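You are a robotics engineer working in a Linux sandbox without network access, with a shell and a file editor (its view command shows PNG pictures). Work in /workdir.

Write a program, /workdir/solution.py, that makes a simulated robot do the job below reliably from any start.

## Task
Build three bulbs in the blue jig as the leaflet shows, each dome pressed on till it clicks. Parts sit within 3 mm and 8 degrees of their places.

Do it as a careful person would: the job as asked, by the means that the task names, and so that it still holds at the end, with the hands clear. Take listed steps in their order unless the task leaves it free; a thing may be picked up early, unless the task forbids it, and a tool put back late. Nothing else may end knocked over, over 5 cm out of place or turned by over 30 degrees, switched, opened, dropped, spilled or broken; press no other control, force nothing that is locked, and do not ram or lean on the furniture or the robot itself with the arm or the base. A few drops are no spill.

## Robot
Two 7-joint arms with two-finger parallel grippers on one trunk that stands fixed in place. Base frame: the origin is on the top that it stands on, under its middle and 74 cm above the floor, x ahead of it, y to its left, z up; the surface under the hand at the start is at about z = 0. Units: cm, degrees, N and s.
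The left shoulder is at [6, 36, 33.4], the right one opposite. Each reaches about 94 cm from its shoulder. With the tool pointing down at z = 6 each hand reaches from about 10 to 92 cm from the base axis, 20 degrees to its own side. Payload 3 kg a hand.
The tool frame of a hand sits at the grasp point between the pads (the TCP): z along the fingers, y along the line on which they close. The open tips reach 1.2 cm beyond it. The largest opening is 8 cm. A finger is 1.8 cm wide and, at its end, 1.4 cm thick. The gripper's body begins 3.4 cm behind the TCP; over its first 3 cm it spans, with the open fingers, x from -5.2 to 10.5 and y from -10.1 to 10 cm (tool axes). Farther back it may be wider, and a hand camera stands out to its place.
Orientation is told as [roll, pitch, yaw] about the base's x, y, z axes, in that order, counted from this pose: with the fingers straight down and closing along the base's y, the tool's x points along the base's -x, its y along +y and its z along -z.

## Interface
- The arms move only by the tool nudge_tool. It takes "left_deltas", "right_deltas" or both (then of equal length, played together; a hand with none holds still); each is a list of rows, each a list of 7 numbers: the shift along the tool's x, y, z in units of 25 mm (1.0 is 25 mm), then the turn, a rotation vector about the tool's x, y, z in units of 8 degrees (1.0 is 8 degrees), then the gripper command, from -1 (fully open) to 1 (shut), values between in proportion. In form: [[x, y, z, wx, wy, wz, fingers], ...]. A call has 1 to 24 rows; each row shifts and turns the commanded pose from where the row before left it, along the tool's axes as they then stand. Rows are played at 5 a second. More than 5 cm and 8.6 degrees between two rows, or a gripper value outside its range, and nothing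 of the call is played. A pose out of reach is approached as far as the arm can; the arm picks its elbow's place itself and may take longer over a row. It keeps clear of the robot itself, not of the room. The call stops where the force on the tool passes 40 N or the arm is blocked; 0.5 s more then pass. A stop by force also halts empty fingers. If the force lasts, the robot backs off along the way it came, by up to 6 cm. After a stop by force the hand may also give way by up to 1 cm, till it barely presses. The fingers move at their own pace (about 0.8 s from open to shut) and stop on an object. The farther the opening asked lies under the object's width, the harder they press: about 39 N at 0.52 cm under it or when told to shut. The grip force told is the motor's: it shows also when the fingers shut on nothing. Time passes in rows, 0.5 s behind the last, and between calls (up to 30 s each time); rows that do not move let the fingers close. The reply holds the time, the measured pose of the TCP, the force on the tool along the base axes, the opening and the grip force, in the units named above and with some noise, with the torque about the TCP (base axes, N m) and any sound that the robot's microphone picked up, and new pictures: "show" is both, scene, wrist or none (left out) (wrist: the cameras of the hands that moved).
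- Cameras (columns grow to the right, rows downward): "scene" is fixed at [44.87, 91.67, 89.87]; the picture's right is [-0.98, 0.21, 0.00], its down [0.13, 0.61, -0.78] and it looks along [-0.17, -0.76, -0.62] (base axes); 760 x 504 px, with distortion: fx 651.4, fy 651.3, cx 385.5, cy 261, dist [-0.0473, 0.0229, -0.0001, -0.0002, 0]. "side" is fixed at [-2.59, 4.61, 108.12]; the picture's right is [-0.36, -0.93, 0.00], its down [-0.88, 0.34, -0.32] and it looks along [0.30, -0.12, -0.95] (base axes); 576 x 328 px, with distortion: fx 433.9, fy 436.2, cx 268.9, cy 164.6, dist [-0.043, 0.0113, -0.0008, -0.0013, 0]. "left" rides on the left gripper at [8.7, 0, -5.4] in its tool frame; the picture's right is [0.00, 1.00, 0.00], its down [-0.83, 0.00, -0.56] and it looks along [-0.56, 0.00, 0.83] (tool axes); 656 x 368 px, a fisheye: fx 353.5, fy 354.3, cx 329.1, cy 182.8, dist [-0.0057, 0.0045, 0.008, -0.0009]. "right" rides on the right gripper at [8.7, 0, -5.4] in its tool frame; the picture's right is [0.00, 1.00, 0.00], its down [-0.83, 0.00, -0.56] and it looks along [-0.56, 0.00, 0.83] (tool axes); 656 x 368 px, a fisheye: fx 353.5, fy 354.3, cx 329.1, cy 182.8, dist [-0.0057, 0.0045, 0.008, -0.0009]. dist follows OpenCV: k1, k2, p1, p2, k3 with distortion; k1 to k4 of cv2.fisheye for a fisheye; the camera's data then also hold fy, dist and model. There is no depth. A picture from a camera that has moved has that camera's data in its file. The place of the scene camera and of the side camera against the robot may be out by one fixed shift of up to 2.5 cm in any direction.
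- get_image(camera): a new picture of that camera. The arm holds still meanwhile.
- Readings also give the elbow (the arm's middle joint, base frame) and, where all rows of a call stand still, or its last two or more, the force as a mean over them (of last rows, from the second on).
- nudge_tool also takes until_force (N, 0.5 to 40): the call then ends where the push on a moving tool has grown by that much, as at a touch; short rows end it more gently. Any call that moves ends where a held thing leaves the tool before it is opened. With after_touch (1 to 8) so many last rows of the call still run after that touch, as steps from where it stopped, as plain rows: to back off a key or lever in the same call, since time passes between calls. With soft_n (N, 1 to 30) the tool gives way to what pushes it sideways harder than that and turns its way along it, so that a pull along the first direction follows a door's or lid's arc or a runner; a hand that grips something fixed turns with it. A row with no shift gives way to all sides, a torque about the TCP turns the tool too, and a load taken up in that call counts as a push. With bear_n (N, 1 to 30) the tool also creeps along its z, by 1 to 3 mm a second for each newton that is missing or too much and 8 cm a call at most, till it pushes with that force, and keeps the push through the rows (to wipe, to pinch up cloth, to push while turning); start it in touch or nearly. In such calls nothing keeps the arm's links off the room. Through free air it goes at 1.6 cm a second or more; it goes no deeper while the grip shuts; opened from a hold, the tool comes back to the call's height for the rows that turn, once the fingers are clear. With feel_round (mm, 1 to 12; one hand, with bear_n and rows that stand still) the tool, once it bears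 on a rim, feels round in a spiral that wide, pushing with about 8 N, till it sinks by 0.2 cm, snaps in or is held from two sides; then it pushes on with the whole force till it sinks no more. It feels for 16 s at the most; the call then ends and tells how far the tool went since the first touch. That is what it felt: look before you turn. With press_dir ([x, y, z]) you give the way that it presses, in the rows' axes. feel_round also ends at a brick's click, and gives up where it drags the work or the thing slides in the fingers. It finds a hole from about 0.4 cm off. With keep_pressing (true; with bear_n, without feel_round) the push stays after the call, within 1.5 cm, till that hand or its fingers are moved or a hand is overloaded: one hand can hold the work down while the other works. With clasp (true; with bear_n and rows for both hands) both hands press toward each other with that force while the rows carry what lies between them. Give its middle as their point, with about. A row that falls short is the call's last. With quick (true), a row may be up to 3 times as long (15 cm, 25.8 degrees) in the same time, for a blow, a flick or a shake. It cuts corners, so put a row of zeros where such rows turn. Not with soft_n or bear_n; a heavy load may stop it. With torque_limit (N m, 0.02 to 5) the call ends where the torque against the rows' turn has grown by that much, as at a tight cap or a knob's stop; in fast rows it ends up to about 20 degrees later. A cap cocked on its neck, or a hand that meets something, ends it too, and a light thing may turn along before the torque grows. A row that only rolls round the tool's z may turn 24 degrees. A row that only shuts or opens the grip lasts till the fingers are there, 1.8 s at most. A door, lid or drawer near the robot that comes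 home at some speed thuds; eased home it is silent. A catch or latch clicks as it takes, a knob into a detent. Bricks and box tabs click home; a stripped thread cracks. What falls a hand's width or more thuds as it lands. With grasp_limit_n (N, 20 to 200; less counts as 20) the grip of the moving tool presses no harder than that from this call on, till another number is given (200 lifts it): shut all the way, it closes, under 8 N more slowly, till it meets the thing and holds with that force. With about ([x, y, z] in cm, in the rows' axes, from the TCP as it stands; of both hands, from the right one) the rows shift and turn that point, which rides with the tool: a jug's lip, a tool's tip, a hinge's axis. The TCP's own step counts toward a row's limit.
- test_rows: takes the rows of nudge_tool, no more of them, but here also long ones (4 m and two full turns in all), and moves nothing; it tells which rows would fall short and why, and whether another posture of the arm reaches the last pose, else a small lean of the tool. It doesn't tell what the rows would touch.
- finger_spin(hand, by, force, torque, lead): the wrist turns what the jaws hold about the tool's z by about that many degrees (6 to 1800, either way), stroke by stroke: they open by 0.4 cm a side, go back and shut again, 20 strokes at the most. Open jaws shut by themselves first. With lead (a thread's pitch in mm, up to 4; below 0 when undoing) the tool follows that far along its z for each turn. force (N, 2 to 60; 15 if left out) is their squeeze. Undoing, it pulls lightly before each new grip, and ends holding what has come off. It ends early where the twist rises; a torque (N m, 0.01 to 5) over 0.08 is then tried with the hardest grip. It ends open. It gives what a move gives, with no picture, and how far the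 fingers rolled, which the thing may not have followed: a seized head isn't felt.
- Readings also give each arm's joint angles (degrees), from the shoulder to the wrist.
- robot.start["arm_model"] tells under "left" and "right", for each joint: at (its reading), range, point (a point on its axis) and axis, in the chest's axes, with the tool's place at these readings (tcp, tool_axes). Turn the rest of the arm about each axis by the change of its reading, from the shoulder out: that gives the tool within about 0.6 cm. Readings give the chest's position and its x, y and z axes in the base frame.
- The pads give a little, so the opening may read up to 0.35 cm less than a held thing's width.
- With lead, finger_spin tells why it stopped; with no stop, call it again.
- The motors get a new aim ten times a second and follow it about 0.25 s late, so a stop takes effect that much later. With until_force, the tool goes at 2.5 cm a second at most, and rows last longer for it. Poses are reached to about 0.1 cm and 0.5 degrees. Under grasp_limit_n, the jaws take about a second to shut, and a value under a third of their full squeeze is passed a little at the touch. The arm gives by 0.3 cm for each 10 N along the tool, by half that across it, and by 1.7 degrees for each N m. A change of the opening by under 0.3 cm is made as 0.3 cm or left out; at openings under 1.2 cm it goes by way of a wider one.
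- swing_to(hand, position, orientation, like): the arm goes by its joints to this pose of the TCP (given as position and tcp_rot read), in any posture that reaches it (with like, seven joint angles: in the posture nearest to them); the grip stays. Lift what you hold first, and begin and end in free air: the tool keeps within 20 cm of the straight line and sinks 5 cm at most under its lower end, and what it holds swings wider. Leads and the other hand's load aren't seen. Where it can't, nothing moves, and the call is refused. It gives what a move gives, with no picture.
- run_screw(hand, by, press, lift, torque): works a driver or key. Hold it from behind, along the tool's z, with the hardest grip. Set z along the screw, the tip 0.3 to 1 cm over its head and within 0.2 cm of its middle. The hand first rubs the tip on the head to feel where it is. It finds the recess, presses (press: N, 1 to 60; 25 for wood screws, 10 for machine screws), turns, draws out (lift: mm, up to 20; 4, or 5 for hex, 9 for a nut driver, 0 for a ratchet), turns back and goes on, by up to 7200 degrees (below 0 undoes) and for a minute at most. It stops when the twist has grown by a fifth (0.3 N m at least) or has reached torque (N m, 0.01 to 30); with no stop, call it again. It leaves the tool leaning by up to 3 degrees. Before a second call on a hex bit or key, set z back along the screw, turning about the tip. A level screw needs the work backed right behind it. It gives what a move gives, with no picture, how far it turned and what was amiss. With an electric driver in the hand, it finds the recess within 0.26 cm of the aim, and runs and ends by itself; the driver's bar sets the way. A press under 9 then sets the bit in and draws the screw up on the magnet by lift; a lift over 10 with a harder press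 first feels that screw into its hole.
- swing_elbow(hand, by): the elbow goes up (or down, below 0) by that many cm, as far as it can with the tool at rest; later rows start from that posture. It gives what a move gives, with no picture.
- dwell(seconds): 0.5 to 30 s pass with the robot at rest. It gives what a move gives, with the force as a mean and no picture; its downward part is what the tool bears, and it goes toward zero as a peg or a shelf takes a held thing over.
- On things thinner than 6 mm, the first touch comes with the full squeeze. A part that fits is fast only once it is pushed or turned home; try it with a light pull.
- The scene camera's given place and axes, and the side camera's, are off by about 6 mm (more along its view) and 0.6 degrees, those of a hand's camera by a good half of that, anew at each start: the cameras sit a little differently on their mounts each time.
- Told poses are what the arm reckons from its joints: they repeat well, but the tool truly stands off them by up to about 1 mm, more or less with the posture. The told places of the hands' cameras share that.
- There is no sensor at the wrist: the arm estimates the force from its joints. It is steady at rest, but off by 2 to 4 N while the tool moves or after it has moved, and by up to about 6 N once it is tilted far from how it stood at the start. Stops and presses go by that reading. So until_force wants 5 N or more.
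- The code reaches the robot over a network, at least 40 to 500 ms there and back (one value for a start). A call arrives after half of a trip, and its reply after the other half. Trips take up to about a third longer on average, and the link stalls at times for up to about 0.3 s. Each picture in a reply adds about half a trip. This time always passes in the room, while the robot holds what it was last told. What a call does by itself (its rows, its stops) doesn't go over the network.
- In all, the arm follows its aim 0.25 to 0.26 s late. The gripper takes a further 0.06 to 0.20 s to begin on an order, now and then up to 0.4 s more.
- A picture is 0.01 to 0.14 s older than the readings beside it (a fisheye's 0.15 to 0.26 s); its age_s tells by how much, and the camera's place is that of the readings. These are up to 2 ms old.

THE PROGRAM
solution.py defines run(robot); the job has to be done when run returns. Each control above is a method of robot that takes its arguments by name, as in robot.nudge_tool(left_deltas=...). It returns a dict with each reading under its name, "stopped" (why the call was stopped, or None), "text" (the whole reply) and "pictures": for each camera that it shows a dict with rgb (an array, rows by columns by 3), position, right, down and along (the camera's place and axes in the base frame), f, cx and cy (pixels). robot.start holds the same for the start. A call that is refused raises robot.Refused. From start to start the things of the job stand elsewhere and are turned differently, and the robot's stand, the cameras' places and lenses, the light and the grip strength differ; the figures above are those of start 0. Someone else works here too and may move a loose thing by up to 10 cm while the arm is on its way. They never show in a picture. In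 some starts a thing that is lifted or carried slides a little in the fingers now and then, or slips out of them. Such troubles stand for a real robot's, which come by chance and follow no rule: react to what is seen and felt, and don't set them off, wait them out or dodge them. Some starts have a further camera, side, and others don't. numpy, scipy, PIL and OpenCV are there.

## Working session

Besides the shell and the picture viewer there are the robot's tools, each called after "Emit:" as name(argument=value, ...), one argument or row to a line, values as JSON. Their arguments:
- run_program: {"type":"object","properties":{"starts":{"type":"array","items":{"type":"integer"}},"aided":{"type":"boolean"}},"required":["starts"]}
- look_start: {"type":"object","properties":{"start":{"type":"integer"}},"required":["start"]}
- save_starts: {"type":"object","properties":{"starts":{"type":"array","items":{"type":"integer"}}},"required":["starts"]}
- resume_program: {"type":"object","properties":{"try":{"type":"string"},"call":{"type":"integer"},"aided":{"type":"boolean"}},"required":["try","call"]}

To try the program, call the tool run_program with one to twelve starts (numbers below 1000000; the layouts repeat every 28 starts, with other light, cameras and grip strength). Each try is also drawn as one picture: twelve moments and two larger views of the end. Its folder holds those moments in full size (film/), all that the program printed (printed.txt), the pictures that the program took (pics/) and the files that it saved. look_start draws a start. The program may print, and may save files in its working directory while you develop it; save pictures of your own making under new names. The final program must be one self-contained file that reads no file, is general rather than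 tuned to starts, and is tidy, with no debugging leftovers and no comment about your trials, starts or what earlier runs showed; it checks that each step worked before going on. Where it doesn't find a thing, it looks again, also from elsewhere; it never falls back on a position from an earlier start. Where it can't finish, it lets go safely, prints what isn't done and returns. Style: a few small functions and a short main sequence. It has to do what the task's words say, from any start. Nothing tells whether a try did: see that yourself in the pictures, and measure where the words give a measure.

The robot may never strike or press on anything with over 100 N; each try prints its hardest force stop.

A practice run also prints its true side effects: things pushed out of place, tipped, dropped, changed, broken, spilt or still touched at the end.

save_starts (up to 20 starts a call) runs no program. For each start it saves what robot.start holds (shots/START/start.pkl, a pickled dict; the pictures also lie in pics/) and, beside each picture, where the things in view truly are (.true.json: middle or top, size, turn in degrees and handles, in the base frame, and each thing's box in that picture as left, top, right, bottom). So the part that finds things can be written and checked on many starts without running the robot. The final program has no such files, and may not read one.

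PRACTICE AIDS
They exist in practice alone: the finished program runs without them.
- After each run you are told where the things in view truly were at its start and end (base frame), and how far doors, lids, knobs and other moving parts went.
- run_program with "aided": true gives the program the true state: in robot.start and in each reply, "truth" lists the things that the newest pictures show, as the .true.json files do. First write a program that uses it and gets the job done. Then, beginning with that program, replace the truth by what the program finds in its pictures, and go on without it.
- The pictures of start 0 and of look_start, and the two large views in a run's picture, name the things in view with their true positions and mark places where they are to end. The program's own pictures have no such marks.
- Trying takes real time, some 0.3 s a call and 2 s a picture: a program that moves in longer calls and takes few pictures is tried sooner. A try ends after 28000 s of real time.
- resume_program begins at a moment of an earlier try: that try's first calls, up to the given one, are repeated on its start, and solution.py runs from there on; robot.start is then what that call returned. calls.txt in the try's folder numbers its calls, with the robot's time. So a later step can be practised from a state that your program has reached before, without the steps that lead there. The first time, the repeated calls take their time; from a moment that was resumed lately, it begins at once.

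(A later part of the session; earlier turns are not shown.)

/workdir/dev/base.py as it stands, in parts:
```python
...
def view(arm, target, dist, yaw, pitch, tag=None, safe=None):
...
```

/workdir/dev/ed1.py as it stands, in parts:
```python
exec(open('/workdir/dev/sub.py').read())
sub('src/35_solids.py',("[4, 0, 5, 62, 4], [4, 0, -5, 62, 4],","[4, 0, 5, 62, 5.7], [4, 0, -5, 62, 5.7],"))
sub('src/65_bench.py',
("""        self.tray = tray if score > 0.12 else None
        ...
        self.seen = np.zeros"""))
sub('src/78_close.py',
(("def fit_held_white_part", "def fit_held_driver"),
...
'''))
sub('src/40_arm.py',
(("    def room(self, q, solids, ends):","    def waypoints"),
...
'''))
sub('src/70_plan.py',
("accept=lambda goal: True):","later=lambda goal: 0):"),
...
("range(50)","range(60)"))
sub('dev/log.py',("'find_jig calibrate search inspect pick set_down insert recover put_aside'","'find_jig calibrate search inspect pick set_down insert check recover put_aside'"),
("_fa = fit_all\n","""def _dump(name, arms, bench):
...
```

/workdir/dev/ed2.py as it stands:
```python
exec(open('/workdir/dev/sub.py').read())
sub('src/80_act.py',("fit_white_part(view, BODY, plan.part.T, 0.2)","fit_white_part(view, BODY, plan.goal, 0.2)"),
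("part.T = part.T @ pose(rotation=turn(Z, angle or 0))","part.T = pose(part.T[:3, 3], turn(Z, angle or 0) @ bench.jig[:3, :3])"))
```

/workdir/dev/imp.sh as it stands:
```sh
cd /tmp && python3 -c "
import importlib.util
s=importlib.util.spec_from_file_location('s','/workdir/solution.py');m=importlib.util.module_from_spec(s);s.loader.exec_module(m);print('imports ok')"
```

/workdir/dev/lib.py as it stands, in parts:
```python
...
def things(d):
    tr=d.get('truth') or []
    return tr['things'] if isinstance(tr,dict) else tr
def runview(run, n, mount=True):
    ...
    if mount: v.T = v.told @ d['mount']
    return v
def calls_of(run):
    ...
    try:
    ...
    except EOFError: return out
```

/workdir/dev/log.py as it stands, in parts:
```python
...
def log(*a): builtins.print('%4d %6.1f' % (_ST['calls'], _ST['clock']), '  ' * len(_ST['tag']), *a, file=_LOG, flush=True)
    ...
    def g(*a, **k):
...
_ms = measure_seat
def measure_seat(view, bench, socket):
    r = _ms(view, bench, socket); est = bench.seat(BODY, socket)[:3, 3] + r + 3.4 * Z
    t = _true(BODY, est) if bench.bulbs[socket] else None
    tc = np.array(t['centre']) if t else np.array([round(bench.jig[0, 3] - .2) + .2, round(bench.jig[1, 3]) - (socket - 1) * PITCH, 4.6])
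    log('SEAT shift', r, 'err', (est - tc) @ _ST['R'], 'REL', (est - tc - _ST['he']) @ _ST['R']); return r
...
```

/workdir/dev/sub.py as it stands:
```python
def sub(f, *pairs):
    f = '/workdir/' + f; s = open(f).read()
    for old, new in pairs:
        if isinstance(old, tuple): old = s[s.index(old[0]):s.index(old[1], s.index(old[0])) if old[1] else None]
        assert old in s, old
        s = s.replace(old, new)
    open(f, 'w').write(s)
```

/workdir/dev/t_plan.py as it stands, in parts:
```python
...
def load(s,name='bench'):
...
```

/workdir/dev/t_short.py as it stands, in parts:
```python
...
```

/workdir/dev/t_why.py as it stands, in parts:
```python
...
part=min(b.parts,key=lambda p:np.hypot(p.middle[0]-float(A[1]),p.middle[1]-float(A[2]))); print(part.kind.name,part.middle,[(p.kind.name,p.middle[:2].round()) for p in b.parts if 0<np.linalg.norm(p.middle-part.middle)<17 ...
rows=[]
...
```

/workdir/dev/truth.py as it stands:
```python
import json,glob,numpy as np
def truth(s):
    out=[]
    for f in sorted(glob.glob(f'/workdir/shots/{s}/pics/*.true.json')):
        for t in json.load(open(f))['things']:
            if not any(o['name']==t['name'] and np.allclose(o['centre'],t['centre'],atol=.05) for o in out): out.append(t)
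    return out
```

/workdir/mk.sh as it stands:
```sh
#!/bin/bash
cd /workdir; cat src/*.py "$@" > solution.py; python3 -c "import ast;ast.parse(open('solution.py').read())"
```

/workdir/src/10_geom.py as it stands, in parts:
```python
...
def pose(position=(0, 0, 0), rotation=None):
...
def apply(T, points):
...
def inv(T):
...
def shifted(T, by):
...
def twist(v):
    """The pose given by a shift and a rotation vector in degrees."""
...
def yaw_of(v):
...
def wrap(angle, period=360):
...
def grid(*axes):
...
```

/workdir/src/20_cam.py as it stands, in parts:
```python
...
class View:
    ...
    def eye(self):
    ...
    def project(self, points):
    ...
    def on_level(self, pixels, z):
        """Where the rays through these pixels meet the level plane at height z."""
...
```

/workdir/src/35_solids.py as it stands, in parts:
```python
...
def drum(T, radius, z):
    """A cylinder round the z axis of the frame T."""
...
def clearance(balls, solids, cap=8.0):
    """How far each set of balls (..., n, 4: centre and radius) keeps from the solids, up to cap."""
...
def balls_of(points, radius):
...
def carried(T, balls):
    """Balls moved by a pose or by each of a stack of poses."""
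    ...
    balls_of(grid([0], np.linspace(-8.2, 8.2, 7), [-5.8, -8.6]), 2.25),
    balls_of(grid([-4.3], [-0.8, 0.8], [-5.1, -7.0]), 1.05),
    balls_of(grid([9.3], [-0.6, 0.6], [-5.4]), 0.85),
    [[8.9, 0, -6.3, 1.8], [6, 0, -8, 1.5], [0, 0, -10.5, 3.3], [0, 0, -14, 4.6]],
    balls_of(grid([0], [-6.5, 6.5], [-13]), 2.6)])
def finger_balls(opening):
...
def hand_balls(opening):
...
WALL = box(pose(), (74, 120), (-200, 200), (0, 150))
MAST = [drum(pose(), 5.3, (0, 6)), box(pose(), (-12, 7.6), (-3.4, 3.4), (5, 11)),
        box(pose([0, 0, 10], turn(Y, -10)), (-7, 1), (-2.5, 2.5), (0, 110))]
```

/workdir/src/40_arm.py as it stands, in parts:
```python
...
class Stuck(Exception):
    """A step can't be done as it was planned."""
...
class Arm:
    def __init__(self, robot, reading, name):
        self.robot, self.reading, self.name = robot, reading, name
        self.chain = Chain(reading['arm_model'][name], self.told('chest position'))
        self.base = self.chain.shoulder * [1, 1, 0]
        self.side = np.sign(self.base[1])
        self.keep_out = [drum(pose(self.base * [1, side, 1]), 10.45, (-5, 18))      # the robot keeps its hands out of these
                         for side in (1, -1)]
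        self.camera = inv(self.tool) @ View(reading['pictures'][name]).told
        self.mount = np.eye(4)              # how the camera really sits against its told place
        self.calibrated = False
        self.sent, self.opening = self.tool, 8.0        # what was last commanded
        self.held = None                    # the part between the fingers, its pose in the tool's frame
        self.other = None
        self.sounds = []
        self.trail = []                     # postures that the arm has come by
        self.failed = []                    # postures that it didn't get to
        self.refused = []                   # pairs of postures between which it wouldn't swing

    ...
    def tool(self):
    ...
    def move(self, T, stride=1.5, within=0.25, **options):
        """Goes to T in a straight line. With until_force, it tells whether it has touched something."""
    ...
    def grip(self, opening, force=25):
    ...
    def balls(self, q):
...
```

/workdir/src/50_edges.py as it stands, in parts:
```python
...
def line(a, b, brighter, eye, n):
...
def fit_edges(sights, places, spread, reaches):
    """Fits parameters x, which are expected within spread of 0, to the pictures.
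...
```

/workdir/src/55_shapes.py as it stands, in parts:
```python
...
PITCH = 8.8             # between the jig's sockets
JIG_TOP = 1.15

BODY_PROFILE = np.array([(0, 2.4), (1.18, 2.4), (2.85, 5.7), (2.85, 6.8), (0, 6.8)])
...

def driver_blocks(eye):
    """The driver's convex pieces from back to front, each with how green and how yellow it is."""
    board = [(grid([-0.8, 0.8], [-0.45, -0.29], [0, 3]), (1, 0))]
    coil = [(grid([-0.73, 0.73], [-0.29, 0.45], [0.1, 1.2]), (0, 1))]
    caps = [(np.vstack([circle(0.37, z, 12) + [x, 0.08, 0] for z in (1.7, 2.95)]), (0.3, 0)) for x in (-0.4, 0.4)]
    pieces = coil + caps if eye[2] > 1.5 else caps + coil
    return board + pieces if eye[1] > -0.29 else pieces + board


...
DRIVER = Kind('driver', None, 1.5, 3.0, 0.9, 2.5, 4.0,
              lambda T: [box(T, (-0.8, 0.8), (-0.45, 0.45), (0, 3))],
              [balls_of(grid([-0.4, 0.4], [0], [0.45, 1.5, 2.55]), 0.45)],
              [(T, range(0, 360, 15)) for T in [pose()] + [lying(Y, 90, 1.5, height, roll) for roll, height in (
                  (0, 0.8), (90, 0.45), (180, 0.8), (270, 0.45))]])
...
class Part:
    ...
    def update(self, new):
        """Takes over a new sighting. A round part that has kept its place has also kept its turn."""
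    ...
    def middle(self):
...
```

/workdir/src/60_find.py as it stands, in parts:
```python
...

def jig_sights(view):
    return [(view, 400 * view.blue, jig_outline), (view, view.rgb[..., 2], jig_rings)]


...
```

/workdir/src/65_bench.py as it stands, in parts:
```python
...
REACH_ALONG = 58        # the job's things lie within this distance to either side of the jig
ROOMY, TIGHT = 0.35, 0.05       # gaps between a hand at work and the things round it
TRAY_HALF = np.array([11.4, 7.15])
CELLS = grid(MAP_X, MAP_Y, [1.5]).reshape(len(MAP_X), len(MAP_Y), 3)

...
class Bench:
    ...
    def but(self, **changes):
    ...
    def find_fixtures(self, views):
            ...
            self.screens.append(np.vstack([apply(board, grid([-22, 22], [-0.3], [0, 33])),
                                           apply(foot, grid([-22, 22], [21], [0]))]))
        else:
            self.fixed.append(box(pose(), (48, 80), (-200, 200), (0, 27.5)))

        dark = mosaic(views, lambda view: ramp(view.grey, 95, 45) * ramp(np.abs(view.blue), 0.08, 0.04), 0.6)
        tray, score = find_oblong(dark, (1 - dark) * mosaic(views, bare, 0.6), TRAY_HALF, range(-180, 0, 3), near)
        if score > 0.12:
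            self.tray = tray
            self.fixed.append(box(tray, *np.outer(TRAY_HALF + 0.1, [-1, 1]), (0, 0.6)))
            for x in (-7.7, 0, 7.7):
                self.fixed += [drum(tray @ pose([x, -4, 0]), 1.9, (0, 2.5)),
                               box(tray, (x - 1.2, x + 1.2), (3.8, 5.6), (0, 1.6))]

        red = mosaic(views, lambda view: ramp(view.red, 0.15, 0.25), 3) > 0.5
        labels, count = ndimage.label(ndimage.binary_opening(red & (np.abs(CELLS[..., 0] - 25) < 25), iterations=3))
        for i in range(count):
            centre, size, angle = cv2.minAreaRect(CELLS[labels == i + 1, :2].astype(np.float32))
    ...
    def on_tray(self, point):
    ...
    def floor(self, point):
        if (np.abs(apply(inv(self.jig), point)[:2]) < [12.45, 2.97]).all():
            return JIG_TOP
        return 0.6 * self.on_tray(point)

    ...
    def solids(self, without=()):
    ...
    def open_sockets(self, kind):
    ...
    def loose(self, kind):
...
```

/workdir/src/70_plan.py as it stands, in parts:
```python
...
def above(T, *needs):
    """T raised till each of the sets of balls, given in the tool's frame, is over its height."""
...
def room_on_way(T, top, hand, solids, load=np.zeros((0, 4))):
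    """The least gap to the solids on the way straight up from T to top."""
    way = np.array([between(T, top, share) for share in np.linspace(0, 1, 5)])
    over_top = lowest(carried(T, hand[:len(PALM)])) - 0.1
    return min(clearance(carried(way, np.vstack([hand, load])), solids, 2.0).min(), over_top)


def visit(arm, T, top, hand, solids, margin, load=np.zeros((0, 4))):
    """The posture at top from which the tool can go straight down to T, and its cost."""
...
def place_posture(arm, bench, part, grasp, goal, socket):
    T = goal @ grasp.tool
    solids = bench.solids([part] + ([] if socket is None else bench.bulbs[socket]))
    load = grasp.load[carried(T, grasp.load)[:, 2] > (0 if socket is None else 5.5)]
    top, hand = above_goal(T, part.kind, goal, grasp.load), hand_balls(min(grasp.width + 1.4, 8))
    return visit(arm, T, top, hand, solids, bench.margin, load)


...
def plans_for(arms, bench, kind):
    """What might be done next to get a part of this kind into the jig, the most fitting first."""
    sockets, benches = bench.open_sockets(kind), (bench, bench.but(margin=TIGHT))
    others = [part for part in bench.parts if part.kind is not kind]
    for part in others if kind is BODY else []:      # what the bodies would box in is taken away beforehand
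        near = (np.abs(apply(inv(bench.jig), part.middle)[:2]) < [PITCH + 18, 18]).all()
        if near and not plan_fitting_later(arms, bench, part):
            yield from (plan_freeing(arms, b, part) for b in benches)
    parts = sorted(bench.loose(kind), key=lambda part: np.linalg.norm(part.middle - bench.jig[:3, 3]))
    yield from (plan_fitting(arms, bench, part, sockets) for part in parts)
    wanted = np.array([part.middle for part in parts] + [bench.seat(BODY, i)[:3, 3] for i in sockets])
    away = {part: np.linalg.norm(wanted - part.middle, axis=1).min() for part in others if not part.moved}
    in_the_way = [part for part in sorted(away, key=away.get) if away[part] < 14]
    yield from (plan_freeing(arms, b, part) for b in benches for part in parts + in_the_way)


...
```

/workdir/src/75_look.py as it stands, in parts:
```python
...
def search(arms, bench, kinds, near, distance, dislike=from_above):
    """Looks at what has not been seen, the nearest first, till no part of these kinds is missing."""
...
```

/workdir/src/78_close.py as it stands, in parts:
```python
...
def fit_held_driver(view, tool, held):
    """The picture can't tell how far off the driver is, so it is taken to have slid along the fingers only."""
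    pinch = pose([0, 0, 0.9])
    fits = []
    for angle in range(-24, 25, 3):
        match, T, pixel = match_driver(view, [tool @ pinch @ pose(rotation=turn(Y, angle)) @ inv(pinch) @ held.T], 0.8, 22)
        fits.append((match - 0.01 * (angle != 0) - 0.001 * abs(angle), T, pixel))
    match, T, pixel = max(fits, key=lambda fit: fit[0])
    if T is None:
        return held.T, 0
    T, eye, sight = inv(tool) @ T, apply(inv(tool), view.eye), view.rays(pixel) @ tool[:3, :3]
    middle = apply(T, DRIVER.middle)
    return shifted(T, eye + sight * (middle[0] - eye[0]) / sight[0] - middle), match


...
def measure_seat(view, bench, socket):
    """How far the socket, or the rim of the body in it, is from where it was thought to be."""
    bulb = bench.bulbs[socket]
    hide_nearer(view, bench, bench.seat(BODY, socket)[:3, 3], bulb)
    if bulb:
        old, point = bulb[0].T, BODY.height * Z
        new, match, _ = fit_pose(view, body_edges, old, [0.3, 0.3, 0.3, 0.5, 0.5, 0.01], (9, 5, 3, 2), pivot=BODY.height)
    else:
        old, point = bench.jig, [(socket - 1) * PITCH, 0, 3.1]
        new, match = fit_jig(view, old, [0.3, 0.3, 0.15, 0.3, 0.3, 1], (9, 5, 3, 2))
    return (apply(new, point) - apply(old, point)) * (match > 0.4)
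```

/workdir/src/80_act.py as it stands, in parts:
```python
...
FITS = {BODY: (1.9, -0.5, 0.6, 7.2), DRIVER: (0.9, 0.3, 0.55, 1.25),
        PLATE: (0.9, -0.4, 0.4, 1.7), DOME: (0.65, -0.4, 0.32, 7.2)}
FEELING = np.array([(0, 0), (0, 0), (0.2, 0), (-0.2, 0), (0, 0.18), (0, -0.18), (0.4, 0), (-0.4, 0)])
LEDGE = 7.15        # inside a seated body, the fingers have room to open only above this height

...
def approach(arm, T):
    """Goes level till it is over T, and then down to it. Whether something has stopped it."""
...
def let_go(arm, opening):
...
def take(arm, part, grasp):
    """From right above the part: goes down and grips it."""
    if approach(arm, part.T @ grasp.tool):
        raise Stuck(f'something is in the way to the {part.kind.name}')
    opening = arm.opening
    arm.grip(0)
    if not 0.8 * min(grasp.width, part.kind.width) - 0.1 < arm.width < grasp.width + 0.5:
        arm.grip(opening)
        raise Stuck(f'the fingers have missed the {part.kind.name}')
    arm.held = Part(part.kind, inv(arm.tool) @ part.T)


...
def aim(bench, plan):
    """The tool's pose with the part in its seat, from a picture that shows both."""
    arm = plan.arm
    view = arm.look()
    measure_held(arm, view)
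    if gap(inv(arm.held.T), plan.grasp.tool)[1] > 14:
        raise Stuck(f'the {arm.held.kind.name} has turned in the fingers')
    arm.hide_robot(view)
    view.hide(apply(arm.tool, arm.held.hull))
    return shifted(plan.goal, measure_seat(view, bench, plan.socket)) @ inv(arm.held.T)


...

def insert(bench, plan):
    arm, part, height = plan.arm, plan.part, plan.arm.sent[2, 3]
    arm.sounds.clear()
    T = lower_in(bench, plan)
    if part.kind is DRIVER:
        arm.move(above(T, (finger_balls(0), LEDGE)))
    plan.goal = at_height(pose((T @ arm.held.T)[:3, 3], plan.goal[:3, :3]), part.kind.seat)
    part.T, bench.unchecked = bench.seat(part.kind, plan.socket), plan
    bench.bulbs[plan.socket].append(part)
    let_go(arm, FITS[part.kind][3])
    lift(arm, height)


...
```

```bash
cd /workdir && grep -v "pic \|REFIT\|HELD\|SEAT\|REFUSED\|! " runs/023_start135/log.txt | cut -c1-150 | sed -n '7,14p;30,60p'
```

```text
  94  181.5  ===== body [3, 3, 3, 3]
  94  181.5  inspect   <driver [22.71  2.95  0.  ] yaw-116 tilt0.0 m0.89 d39>
  97  188.9  pick  <plan right <driver [22.66  3.    0.  ] yaw-118 tilt0.0 m0.98 d22> cost4.3 sockNone goal[44.    1.01  0.  ] g[  0.   0. 165.]>
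 107  208.3  set_down  <plan right <driver [22.63  2.96  0.  ] yaw-118 tilt0.0 m0.98 d22> cost4.3 sockNone goal[44.    1.01  0.  ] g[  0.   0. 165.]>
 114  218.1  inspect   <body [10.75  6.47 -0.07] yaw0 tilt0.0 m0.90 d21>
 118  223.9    pocket_turn = -24.00 
 118  223.9  pick  <plan right <body [10.75  6.46 -0.12] yaw-24 tilt0.0 m0.90 d21> cost4.2 sock0 goal[29.19  5.81  1.2 ] g[-0. -0. 30.]>
 128  243.5  insert  <plan right <body [10.78  6.47 -0.11] yaw-24 tilt0.0 m0.90 d21> cost4.2 sock0 goal[29.19  5.81  1.2 ] g[-0. -0. 30.]>
 213  394.6    pocket_turn = 46.00 
 213  394.6  pick  <plan left <body [41.91 -9.13 -0.08] yaw106 tilt0.0 m0.90 d21> cost1.5 sock2 goal[ 29.14 -11.79   1.2 ] g[  -0.   -0. -135.]>
 225  418.9  insert  <plan left <body [42.08 -9.12 -0.07] yaw106 tilt0.0 m0.90 d21> cost1.5 sock2 goal[ 29.14 -11.79   1.2 ] g[  -0.   -0. -135.]>
 232  428.1  check  <plan left <body [ 29.14 -11.79   1.2 ] yaw-90 tilt0.0 m0.90 d21> cost1.5 sock2 goal[ 29.31 -11.83   1.2 ] g[  -0.   -0. -135.]>
 235  431.6    pocket_turn = -1.00 
 235  431.6  ===== driver [0, 3, 3, 3]
 235  431.6  inspect   <driver [44.27  1.05  0.  ] yaw-169 tilt0.0 m0.94 d25>
 238  435.2  pick  <plan left <driver [44.26  1.07  0.  ] yaw-162 tilt0.0 m0.97 d22> cost0.8 sock2 goal[ 29.14 -11.79   4.  ] g[0. 0. 0.]>
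 249  456.0  insert  <plan left <driver [44.26  1.09  0.  ] yaw-164 tilt0.0 m0.97 d22> cost0.8 sock2 goal[ 29.14 -11.79   4.  ] g[0. 0. 0.]>
 257  466.4  check  <plan left <driver [ 29.14 -11.79   4.  ] yaw-91 tilt0.0 m0.97 d22> cost0.8 sock2 goal[ 29.32 -11.79   4.  ] g[0. 0. 0.]>
 262  474.6    press = -0.05 
 262  474.6  inspect   <driver [38.02 46.54  0.  ] yaw-88 tilt0.0 m0.96 d25>
 266  480.7  pick  <plan left <driver [38.1  46.54  0.  ] yaw-91 tilt0.0 m0.93 d22> cost4.8 sock0 goal[29.19  5.81  4.  ] g[0. 0. 0.]>
 276  502.6  insert  <plan left <driver [38.05 46.49  0.  ] yaw-87 tilt0.0 m0.93 d22> cost4.8 sock0 goal[29.19  5.81  4.  ] g[0. 0. 0.]>
 284  512.9  check  <plan left <driver [29.19  5.81  4.  ] yaw-90 tilt0.0 m0.93 d22> cost4.8 sock0 goal[29.32  5.71  4.  ] g[0. 0. 0.]>
 289  521.0    press = -0.06 
 289  521.0  inspect   <plate [16.58 -7.18 -0.02] yaw0 tilt0.0 m0.90 d25>
 292  525.5  pick  <plan left <plate [16.78 -7.3   0.02] yaw0 tilt0.0 m1.00 d21> cost2.7 sockNone goal[ 14.   -12.99   0.  ] g[ -0.   0. -45.]>
 301  542.9  set_down  <plan left <plate [16.76 -7.27 -0.02] yaw0 tilt0.0 m1.00 d21> cost2.7 sockNone goal[ 14.   -12.99   0.  ] g[ -0.   0. -45.]>
 311  561.4  real 487.64465045928955 cpu 56.063255185
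```

```bash
cd /workdir && python3 - <<'EOF'
exec(open('/workdir/dev/sub.py').read())
sub('src/78_close.py',
 ('''    """The picture can't tell how far off the driver is, so it is taken to have slid along the fingers only."""''',
  '''    """The picture can't tell how far off the driver is; on the line of sight, the likeliest place is taken."""'''),
 ("    middle = apply(T, DRIVER.middle)\n    return shifted(T, eye + sight * (middle[0] - eye[0]) / sight[0] - middle), match",
  "    middle, weights = apply(T, DRIVER.middle), sight / np.array([0.13, 0.13, 0.07]) ** 2\n    return shifted(T, eye + sight * ((middle - eye) @ weights) / (sight @ weights) - middle), match"),
 ("def measure_seat(view, bench, socket):","def measure_seat(view, bench, socket, kind):"),
 ("    return (apply(new, point) - apply(old, point)) * (match > 0.4)",
  "    expected, seen = apply(old, point), apply(new, point)\n    if kind is DRIVER:      # like the driver itself, the rim is placed by its known height\n        seen = view.on_level(view.project(seen), expected[2])\n    return (seen - expected) * (match > 0.4)"))
sub('src/80_act.py',
 ("measure_seat(view, bench, plan.socket))","measure_seat(view, bench, plan.socket, plan.part.kind))"),
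 ("def insert(bench, plan):",'''def let_go_driver(arm, T):
    """Raises the driver till the fingers have room to open, so that it drops home."""
    arm.held = None
    for more in (0, 0.15, 0.3):
        arm.move(above(T, (finger_balls(0), LEDGE + more)))
        arm.grip(FITS[DRIVER][3])
        if arm.width > arm.opening - 0.12:
            return
        arm.grip(0)


def insert(bench, plan):'''),
 ("    if part.kind is DRIVER:\n        arm.move(above(T, (finger_balls(0), LEDGE)))\n",""),
 ("    let_go(arm, FITS[part.kind][3])\n","    if part.kind is DRIVER:\n        let_go_driver(arm, T)\n    else:\n        let_go(arm, FITS[part.kind][3])\n"),
 ("    arm.grip(0)\n    approach(arm, shifted(T, 0.7 * Z))",
  "    arm.grip(0)\n    if arm.width > 0.5:\n        arm.held, bench.unchecked = Part(kind, inv(plan.grasp.tool)), None\n        bench.bulbs[plan.socket].pop()\n        raise Stuck(f'the {kind.name} has stuck to the fingers')\n    approach(arm, shifted(T, 0.7 * Z))"),
 ("LEDGE = 7.15 ","LEDGE = 7.18 "))
sub('dev/log.py',("def measure_seat(view, bench, socket):\n    r = _ms(view, bench, socket);","def measure_seat(view, bench, socket, kind):\n    r = _ms(view, bench, socket, kind);"))
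EOF
python3 dev/t_why.py 135 32.6 12.4;  python3 dev/t_why.py 79 32.6 12.4 | head -4; python3 - <<'EOF'
import sys; sys.argv=['x']; __name__='x'
exec(open('/workdir/dev/t_plan.py').read())
for s in (135,79):
    arms,b,d=load(s)
    for p in b.loose(DRIVER):
        if not p.upright: print(p.T.round(2),p.match,p.distance)
    print(b.tray[:2,3],yaw_of(b.tray[:3,0]))
EOF
```

```text
driver [32.52 12.39  0.45] [('driver', array([23.,  3.]))]
keep 8.00 room -0.04 z [-0.26  0.43 -0.87] cam [ 0.45 -0.74 -0.5 ] open 2.5 [1.0, 0.7]
keep 8.00 room -0.10 z [-0. -0. -1.] cam [-0.52  0.86 -0.  ] open 2.5 [1.5, 1.2]
keep 8.00 room -0.10 z [-0. -0. -1.] cam [ 0.52 -0.86  0.  ] open 2.5 [1.9, 0.7]
keep 8.00 room -0.24 z [-0.26  0.43 -0.87] cam [ 0.45 -0.74 -0.5 ] open 3.7 [1.0, 0.7]
keep 8.00 room -0.40 z [-0. -0. -1.] cam [-0.52  0.86 -0.  ] open 3.7 [1.5, 1.2]
keep 8.00 room -0.40 z [-0. -0. -1.] cam [ 0.52 -0.86  0.  ] open 3.7 [1.9, 0.7]
keep 8.00 room -0.45 z [-0.43  0.72 -0.54] cam [-0.28  0.47  0.84] open 3.7 [0.7, 2.2]
keep 8.00 room -0.45 z [-0.43  0.72 -0.54] cam [-0.28  0.47  0.84] open 2.5 [0.7, 2.2]
keep 8.00 room -0.56 z [-0.39  0.66 -0.64] cam [-0.33  0.55  0.77] open 3.7 [0.7, 0.9]
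keep 8.00 room -0.56 z [-0.39  0.66 -0.64] cam [-0.33  0.55  0.77] open 2.5 [0.7, 0.9]
driver [32.24 12.56  0.45] [('driver', array([22.,  3.]))]
keep 8.00 room 0.58 z [-0. -0. -1.] cam [-0.52  0.86 -0.  ] open 2.5 [1.6, 1.2]
keep 8.00 room 0.58 z [-0. -0. -1.] cam [ 0.52 -0.86  0.  ] open 2.5 [2.0, 0.7]
keep 8.00 room 0.03 z [-0. -0. -1.] cam [-0.52  0.86 -0.  ] open 3.7 [1.6, 1.2]
[[-0.86 -0.    0.52 31.75]
 [-0.52 -0.   -0.86 13.67]
 [ 0.   -1.    0.    0.45]
 [ 0.    0.    0.    1.  ]] 0.990445613861084 41.77615000173516
[29.  25.5] -89.99999999999999
[[-0.86 -0.    0.52 31.47]
 [-0.52 -0.   -0.86 13.85]
 [ 0.   -1.    0.    0.45]
 [ 0.    0.    0.    1.  ]] 0.9893506765365601 45.76734883654123
[29.  26.5] -89.99999999999999
```

```bash
cd /workdir && python3 - <<'EOF'
exec(open('/workdir/dev/sub.py').read())
sub('src/55_shapes.py',
 ("JIG_TOP = 1.15\n","JIG_TOP, TRAY_TOP = 1.15, 0.6\nTRAY_HALF = np.array([11.4, 7.15])\n"),
 ("def driver_blocks(eye):",'''def tray_edges(eye):
    """The outline of the dark tray."""
    edges = []
    for out, along in ((X, Y), (-X, Y), (Y, X), (-Y, X)):
        far, half = np.abs([out[:2], along[:2]]) @ TRAY_HALF
        middle = far * out + TRAY_TOP * (eye @ out < far) * Z
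        edges.append(line(middle - half * along, middle + half * along, out, eye, 30))
    return np.concatenate(edges)


def driver_blocks(eye):'''))
sub('src/60_find.py',
 ("def jig_sights(view):",'''def fit_tray(views, T):
    x, match, _ = fit_edges([(view, view.grey, tray_edges) for view in views],
                            lambda x: [inv(view.T) @ T @ twist(x) for view in views],
                            [1, 1, 0.01, 0.01, 0.01, 2], (8, 5, 3))
    return T @ twist(x * (match > 0.3))


def jig_sights(view):'''))
sub('src/65_bench.py',
 ("TRAY_HALF = np.array([11.4, 7.15])\n",""),
 ("            self.tray = tray\n","            self.tray = tray = fit_tray(views, tray)\n"),
 ("[-1, 1]), (0, 0.6)))","[-1, 1]), (0, TRAY_TOP)))"),
 ("return 0.6 * self.on_tray(point)","return TRAY_TOP * self.on_tray(point)"))
EOF
cat > dev/t_x.py <<'EOF'
exec(open('/workdir/dev/lib.py').read())
for run in sorted(glob.glob('/workdir/runs/02[23]_*')):
    d=pickle.load(open(run+'/bench.pkl','rb')); vs=[]
    for n in range(5,16):
        f=f'{run}/v{n:03d}.pkl'
        dd=pickle.load(open(f,'rb'))
        if dd['tag']=='': vs.append(runview(run.split('/')[-1],n))
    if d['tray'] is None: print(run[-3:],'no tray'); continue
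    T=d['tray']; x,m,sh=fit_edges([(v,v.grey,tray_edges) for v in vs],lambda x:[inv(v.T)@T@twist(x) for v in vs],[1,1,.01,.01,.01,2],(8,5,3)); N=T@twist(x)
    print(run[-3:],len(vs),(T[:2,3]-d['jig'][:2,3]),'->',(N[:2,3]-d['jig'][:2,3]),'%.1f m%.2f'%(yaw_of(N[:3,0]),m),end=' | ' if run[-1] in '02468' else '\n')
EOF
python3 dev/t_x.py
```

```text
112 6 [-0.21 28.49] -> [-0.28 28.98] -90.1 m0.86 | 113 6 [-0.2  28.47] -> [-0.14 29.01] -90.0 m0.91
114 6 [-0.32 29.46] -> [-0.23 29.13] -90.0 m0.80 | 115 6 [-0.19 29.02] -> [-0.04 29.04] -90.0 m0.96
116 6 [ 0.24 29.44] -> [-0.29 29.05] -89.5 m0.75 | 117 6 [-0.21 29.05] -> [-0.2  28.98] -89.9 m0.87
118 6 [-0.17 29.49] -> [-0.27 29.02] -89.8 m0.89 | 119 6 [-0.13 29.38] -> [-0.12 29.06] -89.9 m0.97
120 6 [-0.15 29.44] -> [-0.32 29.06] -89.9 m0.60 | 124 6 [-0.23 29.48] -> [-0.23 29.12] -89.8 m0.87 | 127 6 [-0.19 28.54] -> [-0.22 29.11] -89.8 m0.84
128 4 [-0.21 28.66] -> [-0.3  28.76] -89.9 m0.73 | 121 6 [-0.25 29.55] -> [-0.34 29.12] -90.1 m0.88
122 6 [-0.27 28.47] -> [-0.3  28.98] -89.9 m0.80 | 123 6 [-0.17 28.97] -> [-0.29 29.08] -89.8 m0.54
125 6 [-0.17 28.99] -> [-0.29 29.06] -89.8 m0.81
126 6 [-0.25 28.99] -> [-0.24 29.11] -90.4 m0.77 | 129 6 [-0.22 28.5 ] -> [-0.31 29.03] -89.8 m0.88
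130 6 [-0.19 29.46] -> [-0.29 29.05] -89.9 m0.97 | 131 6 [-0.24 29.48] -> [-0.22 29.16] -90.1 m0.67
132 6 [-0.15 28.61] -> [-0.17 28.94] -90.0 m0.84 | 133 6 [-0.19 29.13] -> [-0.27 29.08] -90.1 m0.64
134 6 [-0.15 29.  ] -> [-0.11 28.88] -90.1 m0.85 | 135 6 [-0.17 28.49] -> [-0.11 28.97] -89.9 m0.94
```

```bash
cd /workdir && python3 - <<'EOF'
exec(open('/workdir/dev/sub.py').read())
sub('src/65_bench.py',("ROOMY, TIGHT = 0.35, 0.05       # gaps between a hand at work and the things round it","ROOMY, TIGHT, GRAZING = 0.35, 0.05, -0.4        # gaps between a hand at work and the outlines of the things round it"))
sub('src/70_plan.py',
 ("2.0).min(), over_top)","2.0).min(),\n               over_top if over_top > TIGHT else -np.inf)"),
 ("    return visit(arm, T, top, hand, solids, bench.margin, load)","    return visit(arm, T, top, hand, solids, max(bench.margin, TIGHT), load)"),
 ("    sockets, benches = bench.open_sockets(kind), (bench, bench.but(margin=TIGHT))","    sockets, benches = bench.open_sockets(kind), [bench.but(margin=margin) for margin in (ROOMY, TIGHT, GRAZING)]"))
EOF
awk '$1>=252 && $1<=262' runs/023_start126/log.txt | cut -c1-170; cat > dev/t_x.py <<'EOF'
import sys; sys.argv=sys.argv[:1]
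exec(open('/workdir/dev/t_plan.py').read())
arms,b,d=load(126,'last'); c=calls_of('start126')
for i,(k,a,r) in enumerate(c):
    if 255<i<280 and r.get('stopped'):
        arm=arms['right_deltas' in a]; arm.reading.update(r); print(i+1,arm.name,arm.tool[:3].round(2),arm.joints,r[arm.name+'_ft_force'],r[arm.name+'_torque'])
        hb=np.vstack([carried(arm.tool,hand_balls(arm.width)),arm.chain.balls(arm.joints)[0,7:]])
        print(sorted((round(float(clearance(hb,[s])),2),inv(s[0])[:3,3].round(1).tolist()) for s in b.solids())[:3])
        print([(t['name'],t['centre']) for t in things(r) if np.linalg.norm(np.array(t['centre'][:2])-arm.tool[:2,3])<16])
EOF
python3 dev/t_x.py
```

```text
 252  408.9      ! row 5  F by as much  [24.29 -6.79  8.19] w 0.0 
 253  410.2    press = -0.01 
 253  410.2  ===== plate [0, 0, 3, 3]
 253  410.2  inspect   <plate [11.72  2.03  0.  ] yaw0 tilt0.0 m0.95 d23>
 256  413.6    pic 43 l T[12.32 -2.11 11.96][ 24.   28.4 -77.7]
 256  413.6  pick  <plan right <plate [11.76  1.98  0.02] yaw0 tilt0.0 m1.00 d22> cost4.9 sock0 goal[24.3  10.81  7.1 ] g[ -21.   -9. -134.]>
265 right [[ 0.67  0.71 -0.21 11.79]
 [ 0.68 -0.7  -0.22  2.12]
 [-0.3  -0.   -0.95  4.75]] [  47.6   18.6   28.4  147.6    0.5   31.3 -149.6] [0.6, 0.4, 0.9] [-0.09, 0.16, -0.06]
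[(0.7, [24.3, 10.8, 6.7]), (0.78, [-2.2, 0.0, 8.0]), (1.11, [24.3, 10.8, 7.2])]
[('bulb body', [24.2, 10.8, 4.6]), ('bulb driver', [24.3, -6.7, 5.5]), ('diode plate', [11.7, 2.0, 0.7]), ('bulb body', [24.2, 2.0, 4.6]), ('bulb driver', [24.3, 2.0, 5.5]), ('bulb body', [24.2, -6.8, 4.6]), ('bulb driver', [24.2, 10.8, 5.5]), ('opal dome', [9.9, -9.0, 2.1])]
279 left [[ 0.67  0.71 -0.21 11.89]
 [ 0.68 -0.71 -0.21  2.22]
 [-0.3   0.   -0.95  4.76]] [  39.2   24.8   17.6  146.4 -123.8  -11.8   44.8] [-1.0, 2.5, -0.2] [-0.19, -0.19, 0.3]
[(0.59, [24.3, 10.8, 6.7]), (0.85, [-2.2, 0.0, 8.0]), (1.02, [24.3, 10.8, 7.2])]
[('bulb body', [24.2, 10.8, 4.6]), ('bulb driver', [24.3, -6.7, 5.5]), ('diode plate', [11.7, 2.0, 0.7]), ('bulb body', [24.2, 2.0, 4.6]), ('bulb driver', [24.3, 2.0, 5.5]), ('bulb body', [24.2, -6.8, 4.6]), ('bulb driver', [24.2, 10.8, 5.5]), ('opal dome', [9.9, -9.0, 2.1])]
```

```bash
cd /workdir && python3 - <<'EOF'
exec(open('/workdir/dev/sub.py').read())
sub('src/35_solids.py',
 ("    balls_of(grid([-4.3], [-0.8, 0.8], [-5.1, -7.0]), 1.05),\n    balls_of(grid([9.3], [-0.6, 0.6], [-5.4]), 0.85),\n    [[8.9, 0, -6.3, 1.8],",
  "    balls_of(grid([-4.65], [-1.05, 1.05], [-4.85, -7.2]), 0.75),\n    balls_of(grid([9.3], [-0.6, 0.6], [-5.4]), 0.85),\n    balls_of(grid([10], [-0.6, 0.6], [-6.4]), 0.7),\n    [[-3.8, 0, -6, 1.55], [8.9, 0, -6.3, 1.8],"),
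 ("(-12, 7.6), (-3.4, 3.4)","(-12, 8.1), (-3.4, 3.4)"))
EOF
grep -n "NO ROUTE" runs/023_start131/log.txt | cut -c1-200; awk '$1>=118 && $1<=130' runs/023_start131/log.txt | cut -c1-150 | head -8; grep -B6 "didn't get" runs/023_start134/log.txt | cut -c1-150 | head -8;  python3 dev/t_short.py 023 | cut -c1-220
```

```text
51: 132  236.8  NO ROUTE right [  64.2   11.5   10.4  154.9 -157.3  -28.6 -155.7] [-138.49   79.83   89.26  158.29  -73.28   92.13   48.63] [  3.74 -15.68  10.28  29.23 -51.78  11.37]
 118  204.4    pic 22 l T[  7.43 -13.61  11.78][-8.3 33.6 26.5]
 118  204.4    pocket_turn = -31.00 
 118  204.4  pick  <plan right <body [  3.72 -15.86  -0.06] yaw-31 tilt0.0 m0.95 d21> cost9.9 sock2 goal[ 29.23 -51.78   1.2 ] g[-9. 16. 59.]>
 128  231.1    pic 23 r T[  3.69 -15.89  10.28][-4.8 17.7 28.8]
 128  231.1    REFIT body True moved [ 0.    0.16 -0.08] err [ 0.02  0.1  -0.14] tilt 0.0/0 yaw -31/148.0
 395  682.2    press = 0.05 
 395  682.2  inspect   <dome [  3.87 -51.15   0.  ] yaw-0 tilt0.0 m1.00 d44>
 399  688.8    pic 56 r T[  6.33 -57.26  11.76][ 27.3  40.7 -64. ]
 399  688.8  pick  <plan right <dome [  3.88 -51.09   0.01] yaw-0 tilt0.0 m1.00 d22> cost10.4 sock2 goal[ 29.14 -21.8    7.35] g[  7. -17.  45.]>
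 405  700.0    pic 57 r T[  3.84 -51.09  10.29][  7.  -17.1  44.6]
 405  700.0    REFIT dome True moved [0.02 0.05 0.  ] err [ 0.    0.05 -0.04] tilt 0.0/0 yaw -0/3.0
 407  702.9    STUCK the right hand didn't get to its place
122 446 r [ 113    8  -87  147 -163  -32  115] [ 29.3 -21.8  15.9] lean0 w0.0 keep 8.0 ball -9 [20.3 13.5 55.1] self 8.8  (: joint 5, 6 at its end ; short by 0.8 cm)
123 438 r [-106    8   75  145  164  -32 -139] [ 29.3 -53.1  16. ] lean1 w0.0 keep 8.0 ball -9 [ 20.1 -15.6  55.2] self 10.2  (: joint 5, 6 at its end ; short by 0.7 cm)
129 417 r [ 115    8  -89  148 -163  -32  117] [ 29.2 -21.8  15.9] lean0 w0.0 keep 8.0 ball -9 [20.1 13.5 55.2] self 8.6  (: joint 5, 6, 7 at its end ; short by 0.8 cm)
130 498 r [-124    7   79  146  165  -32 -152] [ 24.1 -57.9  15.9] lean1 w0.0 keep 8.0 ball -9 [ 15.5 -19.6  55.2] self 9.3  (: joint 5, 6 at its end ; short by 0.8 cm)
131 134 r [  36    6   40  155 -163  -33 -146] [  3.7 -15.7  13.4] lean18 w5.6 keep 1.0 ball 11 [ 2.3 12.  17.7] self 6.1  (: joint 5, 6 at its end ; short by 1.2 cm)
134 407 r [ -93   14  -23  160 -154  -26   -6] [  3.9 -51.    8.3] lean18 w8.0 keep 1.0 ball 10 [-8.8 -8.3 12.6] self 6.4  (:  robot's body; short by 0.8 cm)
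```

```bash
cd /workdir && python3 - <<'EOF'
exec(open('/workdir/dev/sub.py').read())
sub('src/40_arm.py',
 (("        self.keep_out = [","        self.camera ="),
  "        self.keep_out = [drum(pose(self.base * [1, side, 1] - back * X), 10.45, (-5, height))   # for the hands\n                         for side in (1, -1) for back, height in ((0, 18), (2.5, 14))]\n"))
EOF
cat > dev/t_x.py <<'EOF'
exec(open('/workdir/dev/lib.py').read())
import re
out=[]
for run in sorted(glob.glob('/workdir/runs/02[23]_*')):
    L=open(run+'/log.txt').read().splitlines(); ref=held=None; chk=False
    for l in L:
        m=re.search(r'yaw (-?\d+)/(-?[\d.]+)',l)
        if 'REFIT body' in l and m: ref=wrap(float(m[1])-float(m[2]),180)
        if 'HELD body' in l and m: held=wrap(float(m[1])-float(m[2]),180)
        if ' check ' in l and '<body' in l: chk=True; lean=l.split(' g[')[-1]
        if chk and 'pocket_turn' in l:
            chk=False; a=l.split('=')[1].strip(); out.append((run[-3:],ref,held,a))
print(' '.join('%s:%+.0f/%+.0f/%s'%(a,b,c,d[:-3]) for a,b,c,d in out if max(abs(b),abs(c),abs(float(d) if d!='None' else 9))>1.5),len(out))
EOF
python3 dev/t_x.py
```

```text
114:+1/+3/-3 115:-1/-1/2 119:+0/+4/-4 120:+0/+1/3 124:-1/-2/1 127:-2/-2/3 129:+1/+1/N 132:+0/+0/2 134:+0/-4/4 72
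```

```bash
cd /workdir && ./mk.sh dev/log.py && bash dev/imp.sh && wc -l src/*.py solution.py
```

```text
imports ok
    91 src/10_geom.py
    97 src/20_cam.py
    91 src/30_kin.py
    88 src/35_solids.py
   293 src/40_arm.py
   111 src/50_edges.py
   140 src/55_shapes.py
   246 src/60_find.py
   132 src/65_bench.py
   221 src/70_plan.py
   121 src/75_look.py
    83 src/78_close.py
   188 src/80_act.py
   116 src/90_main.py
  2118 solution.py
  4136 total
```

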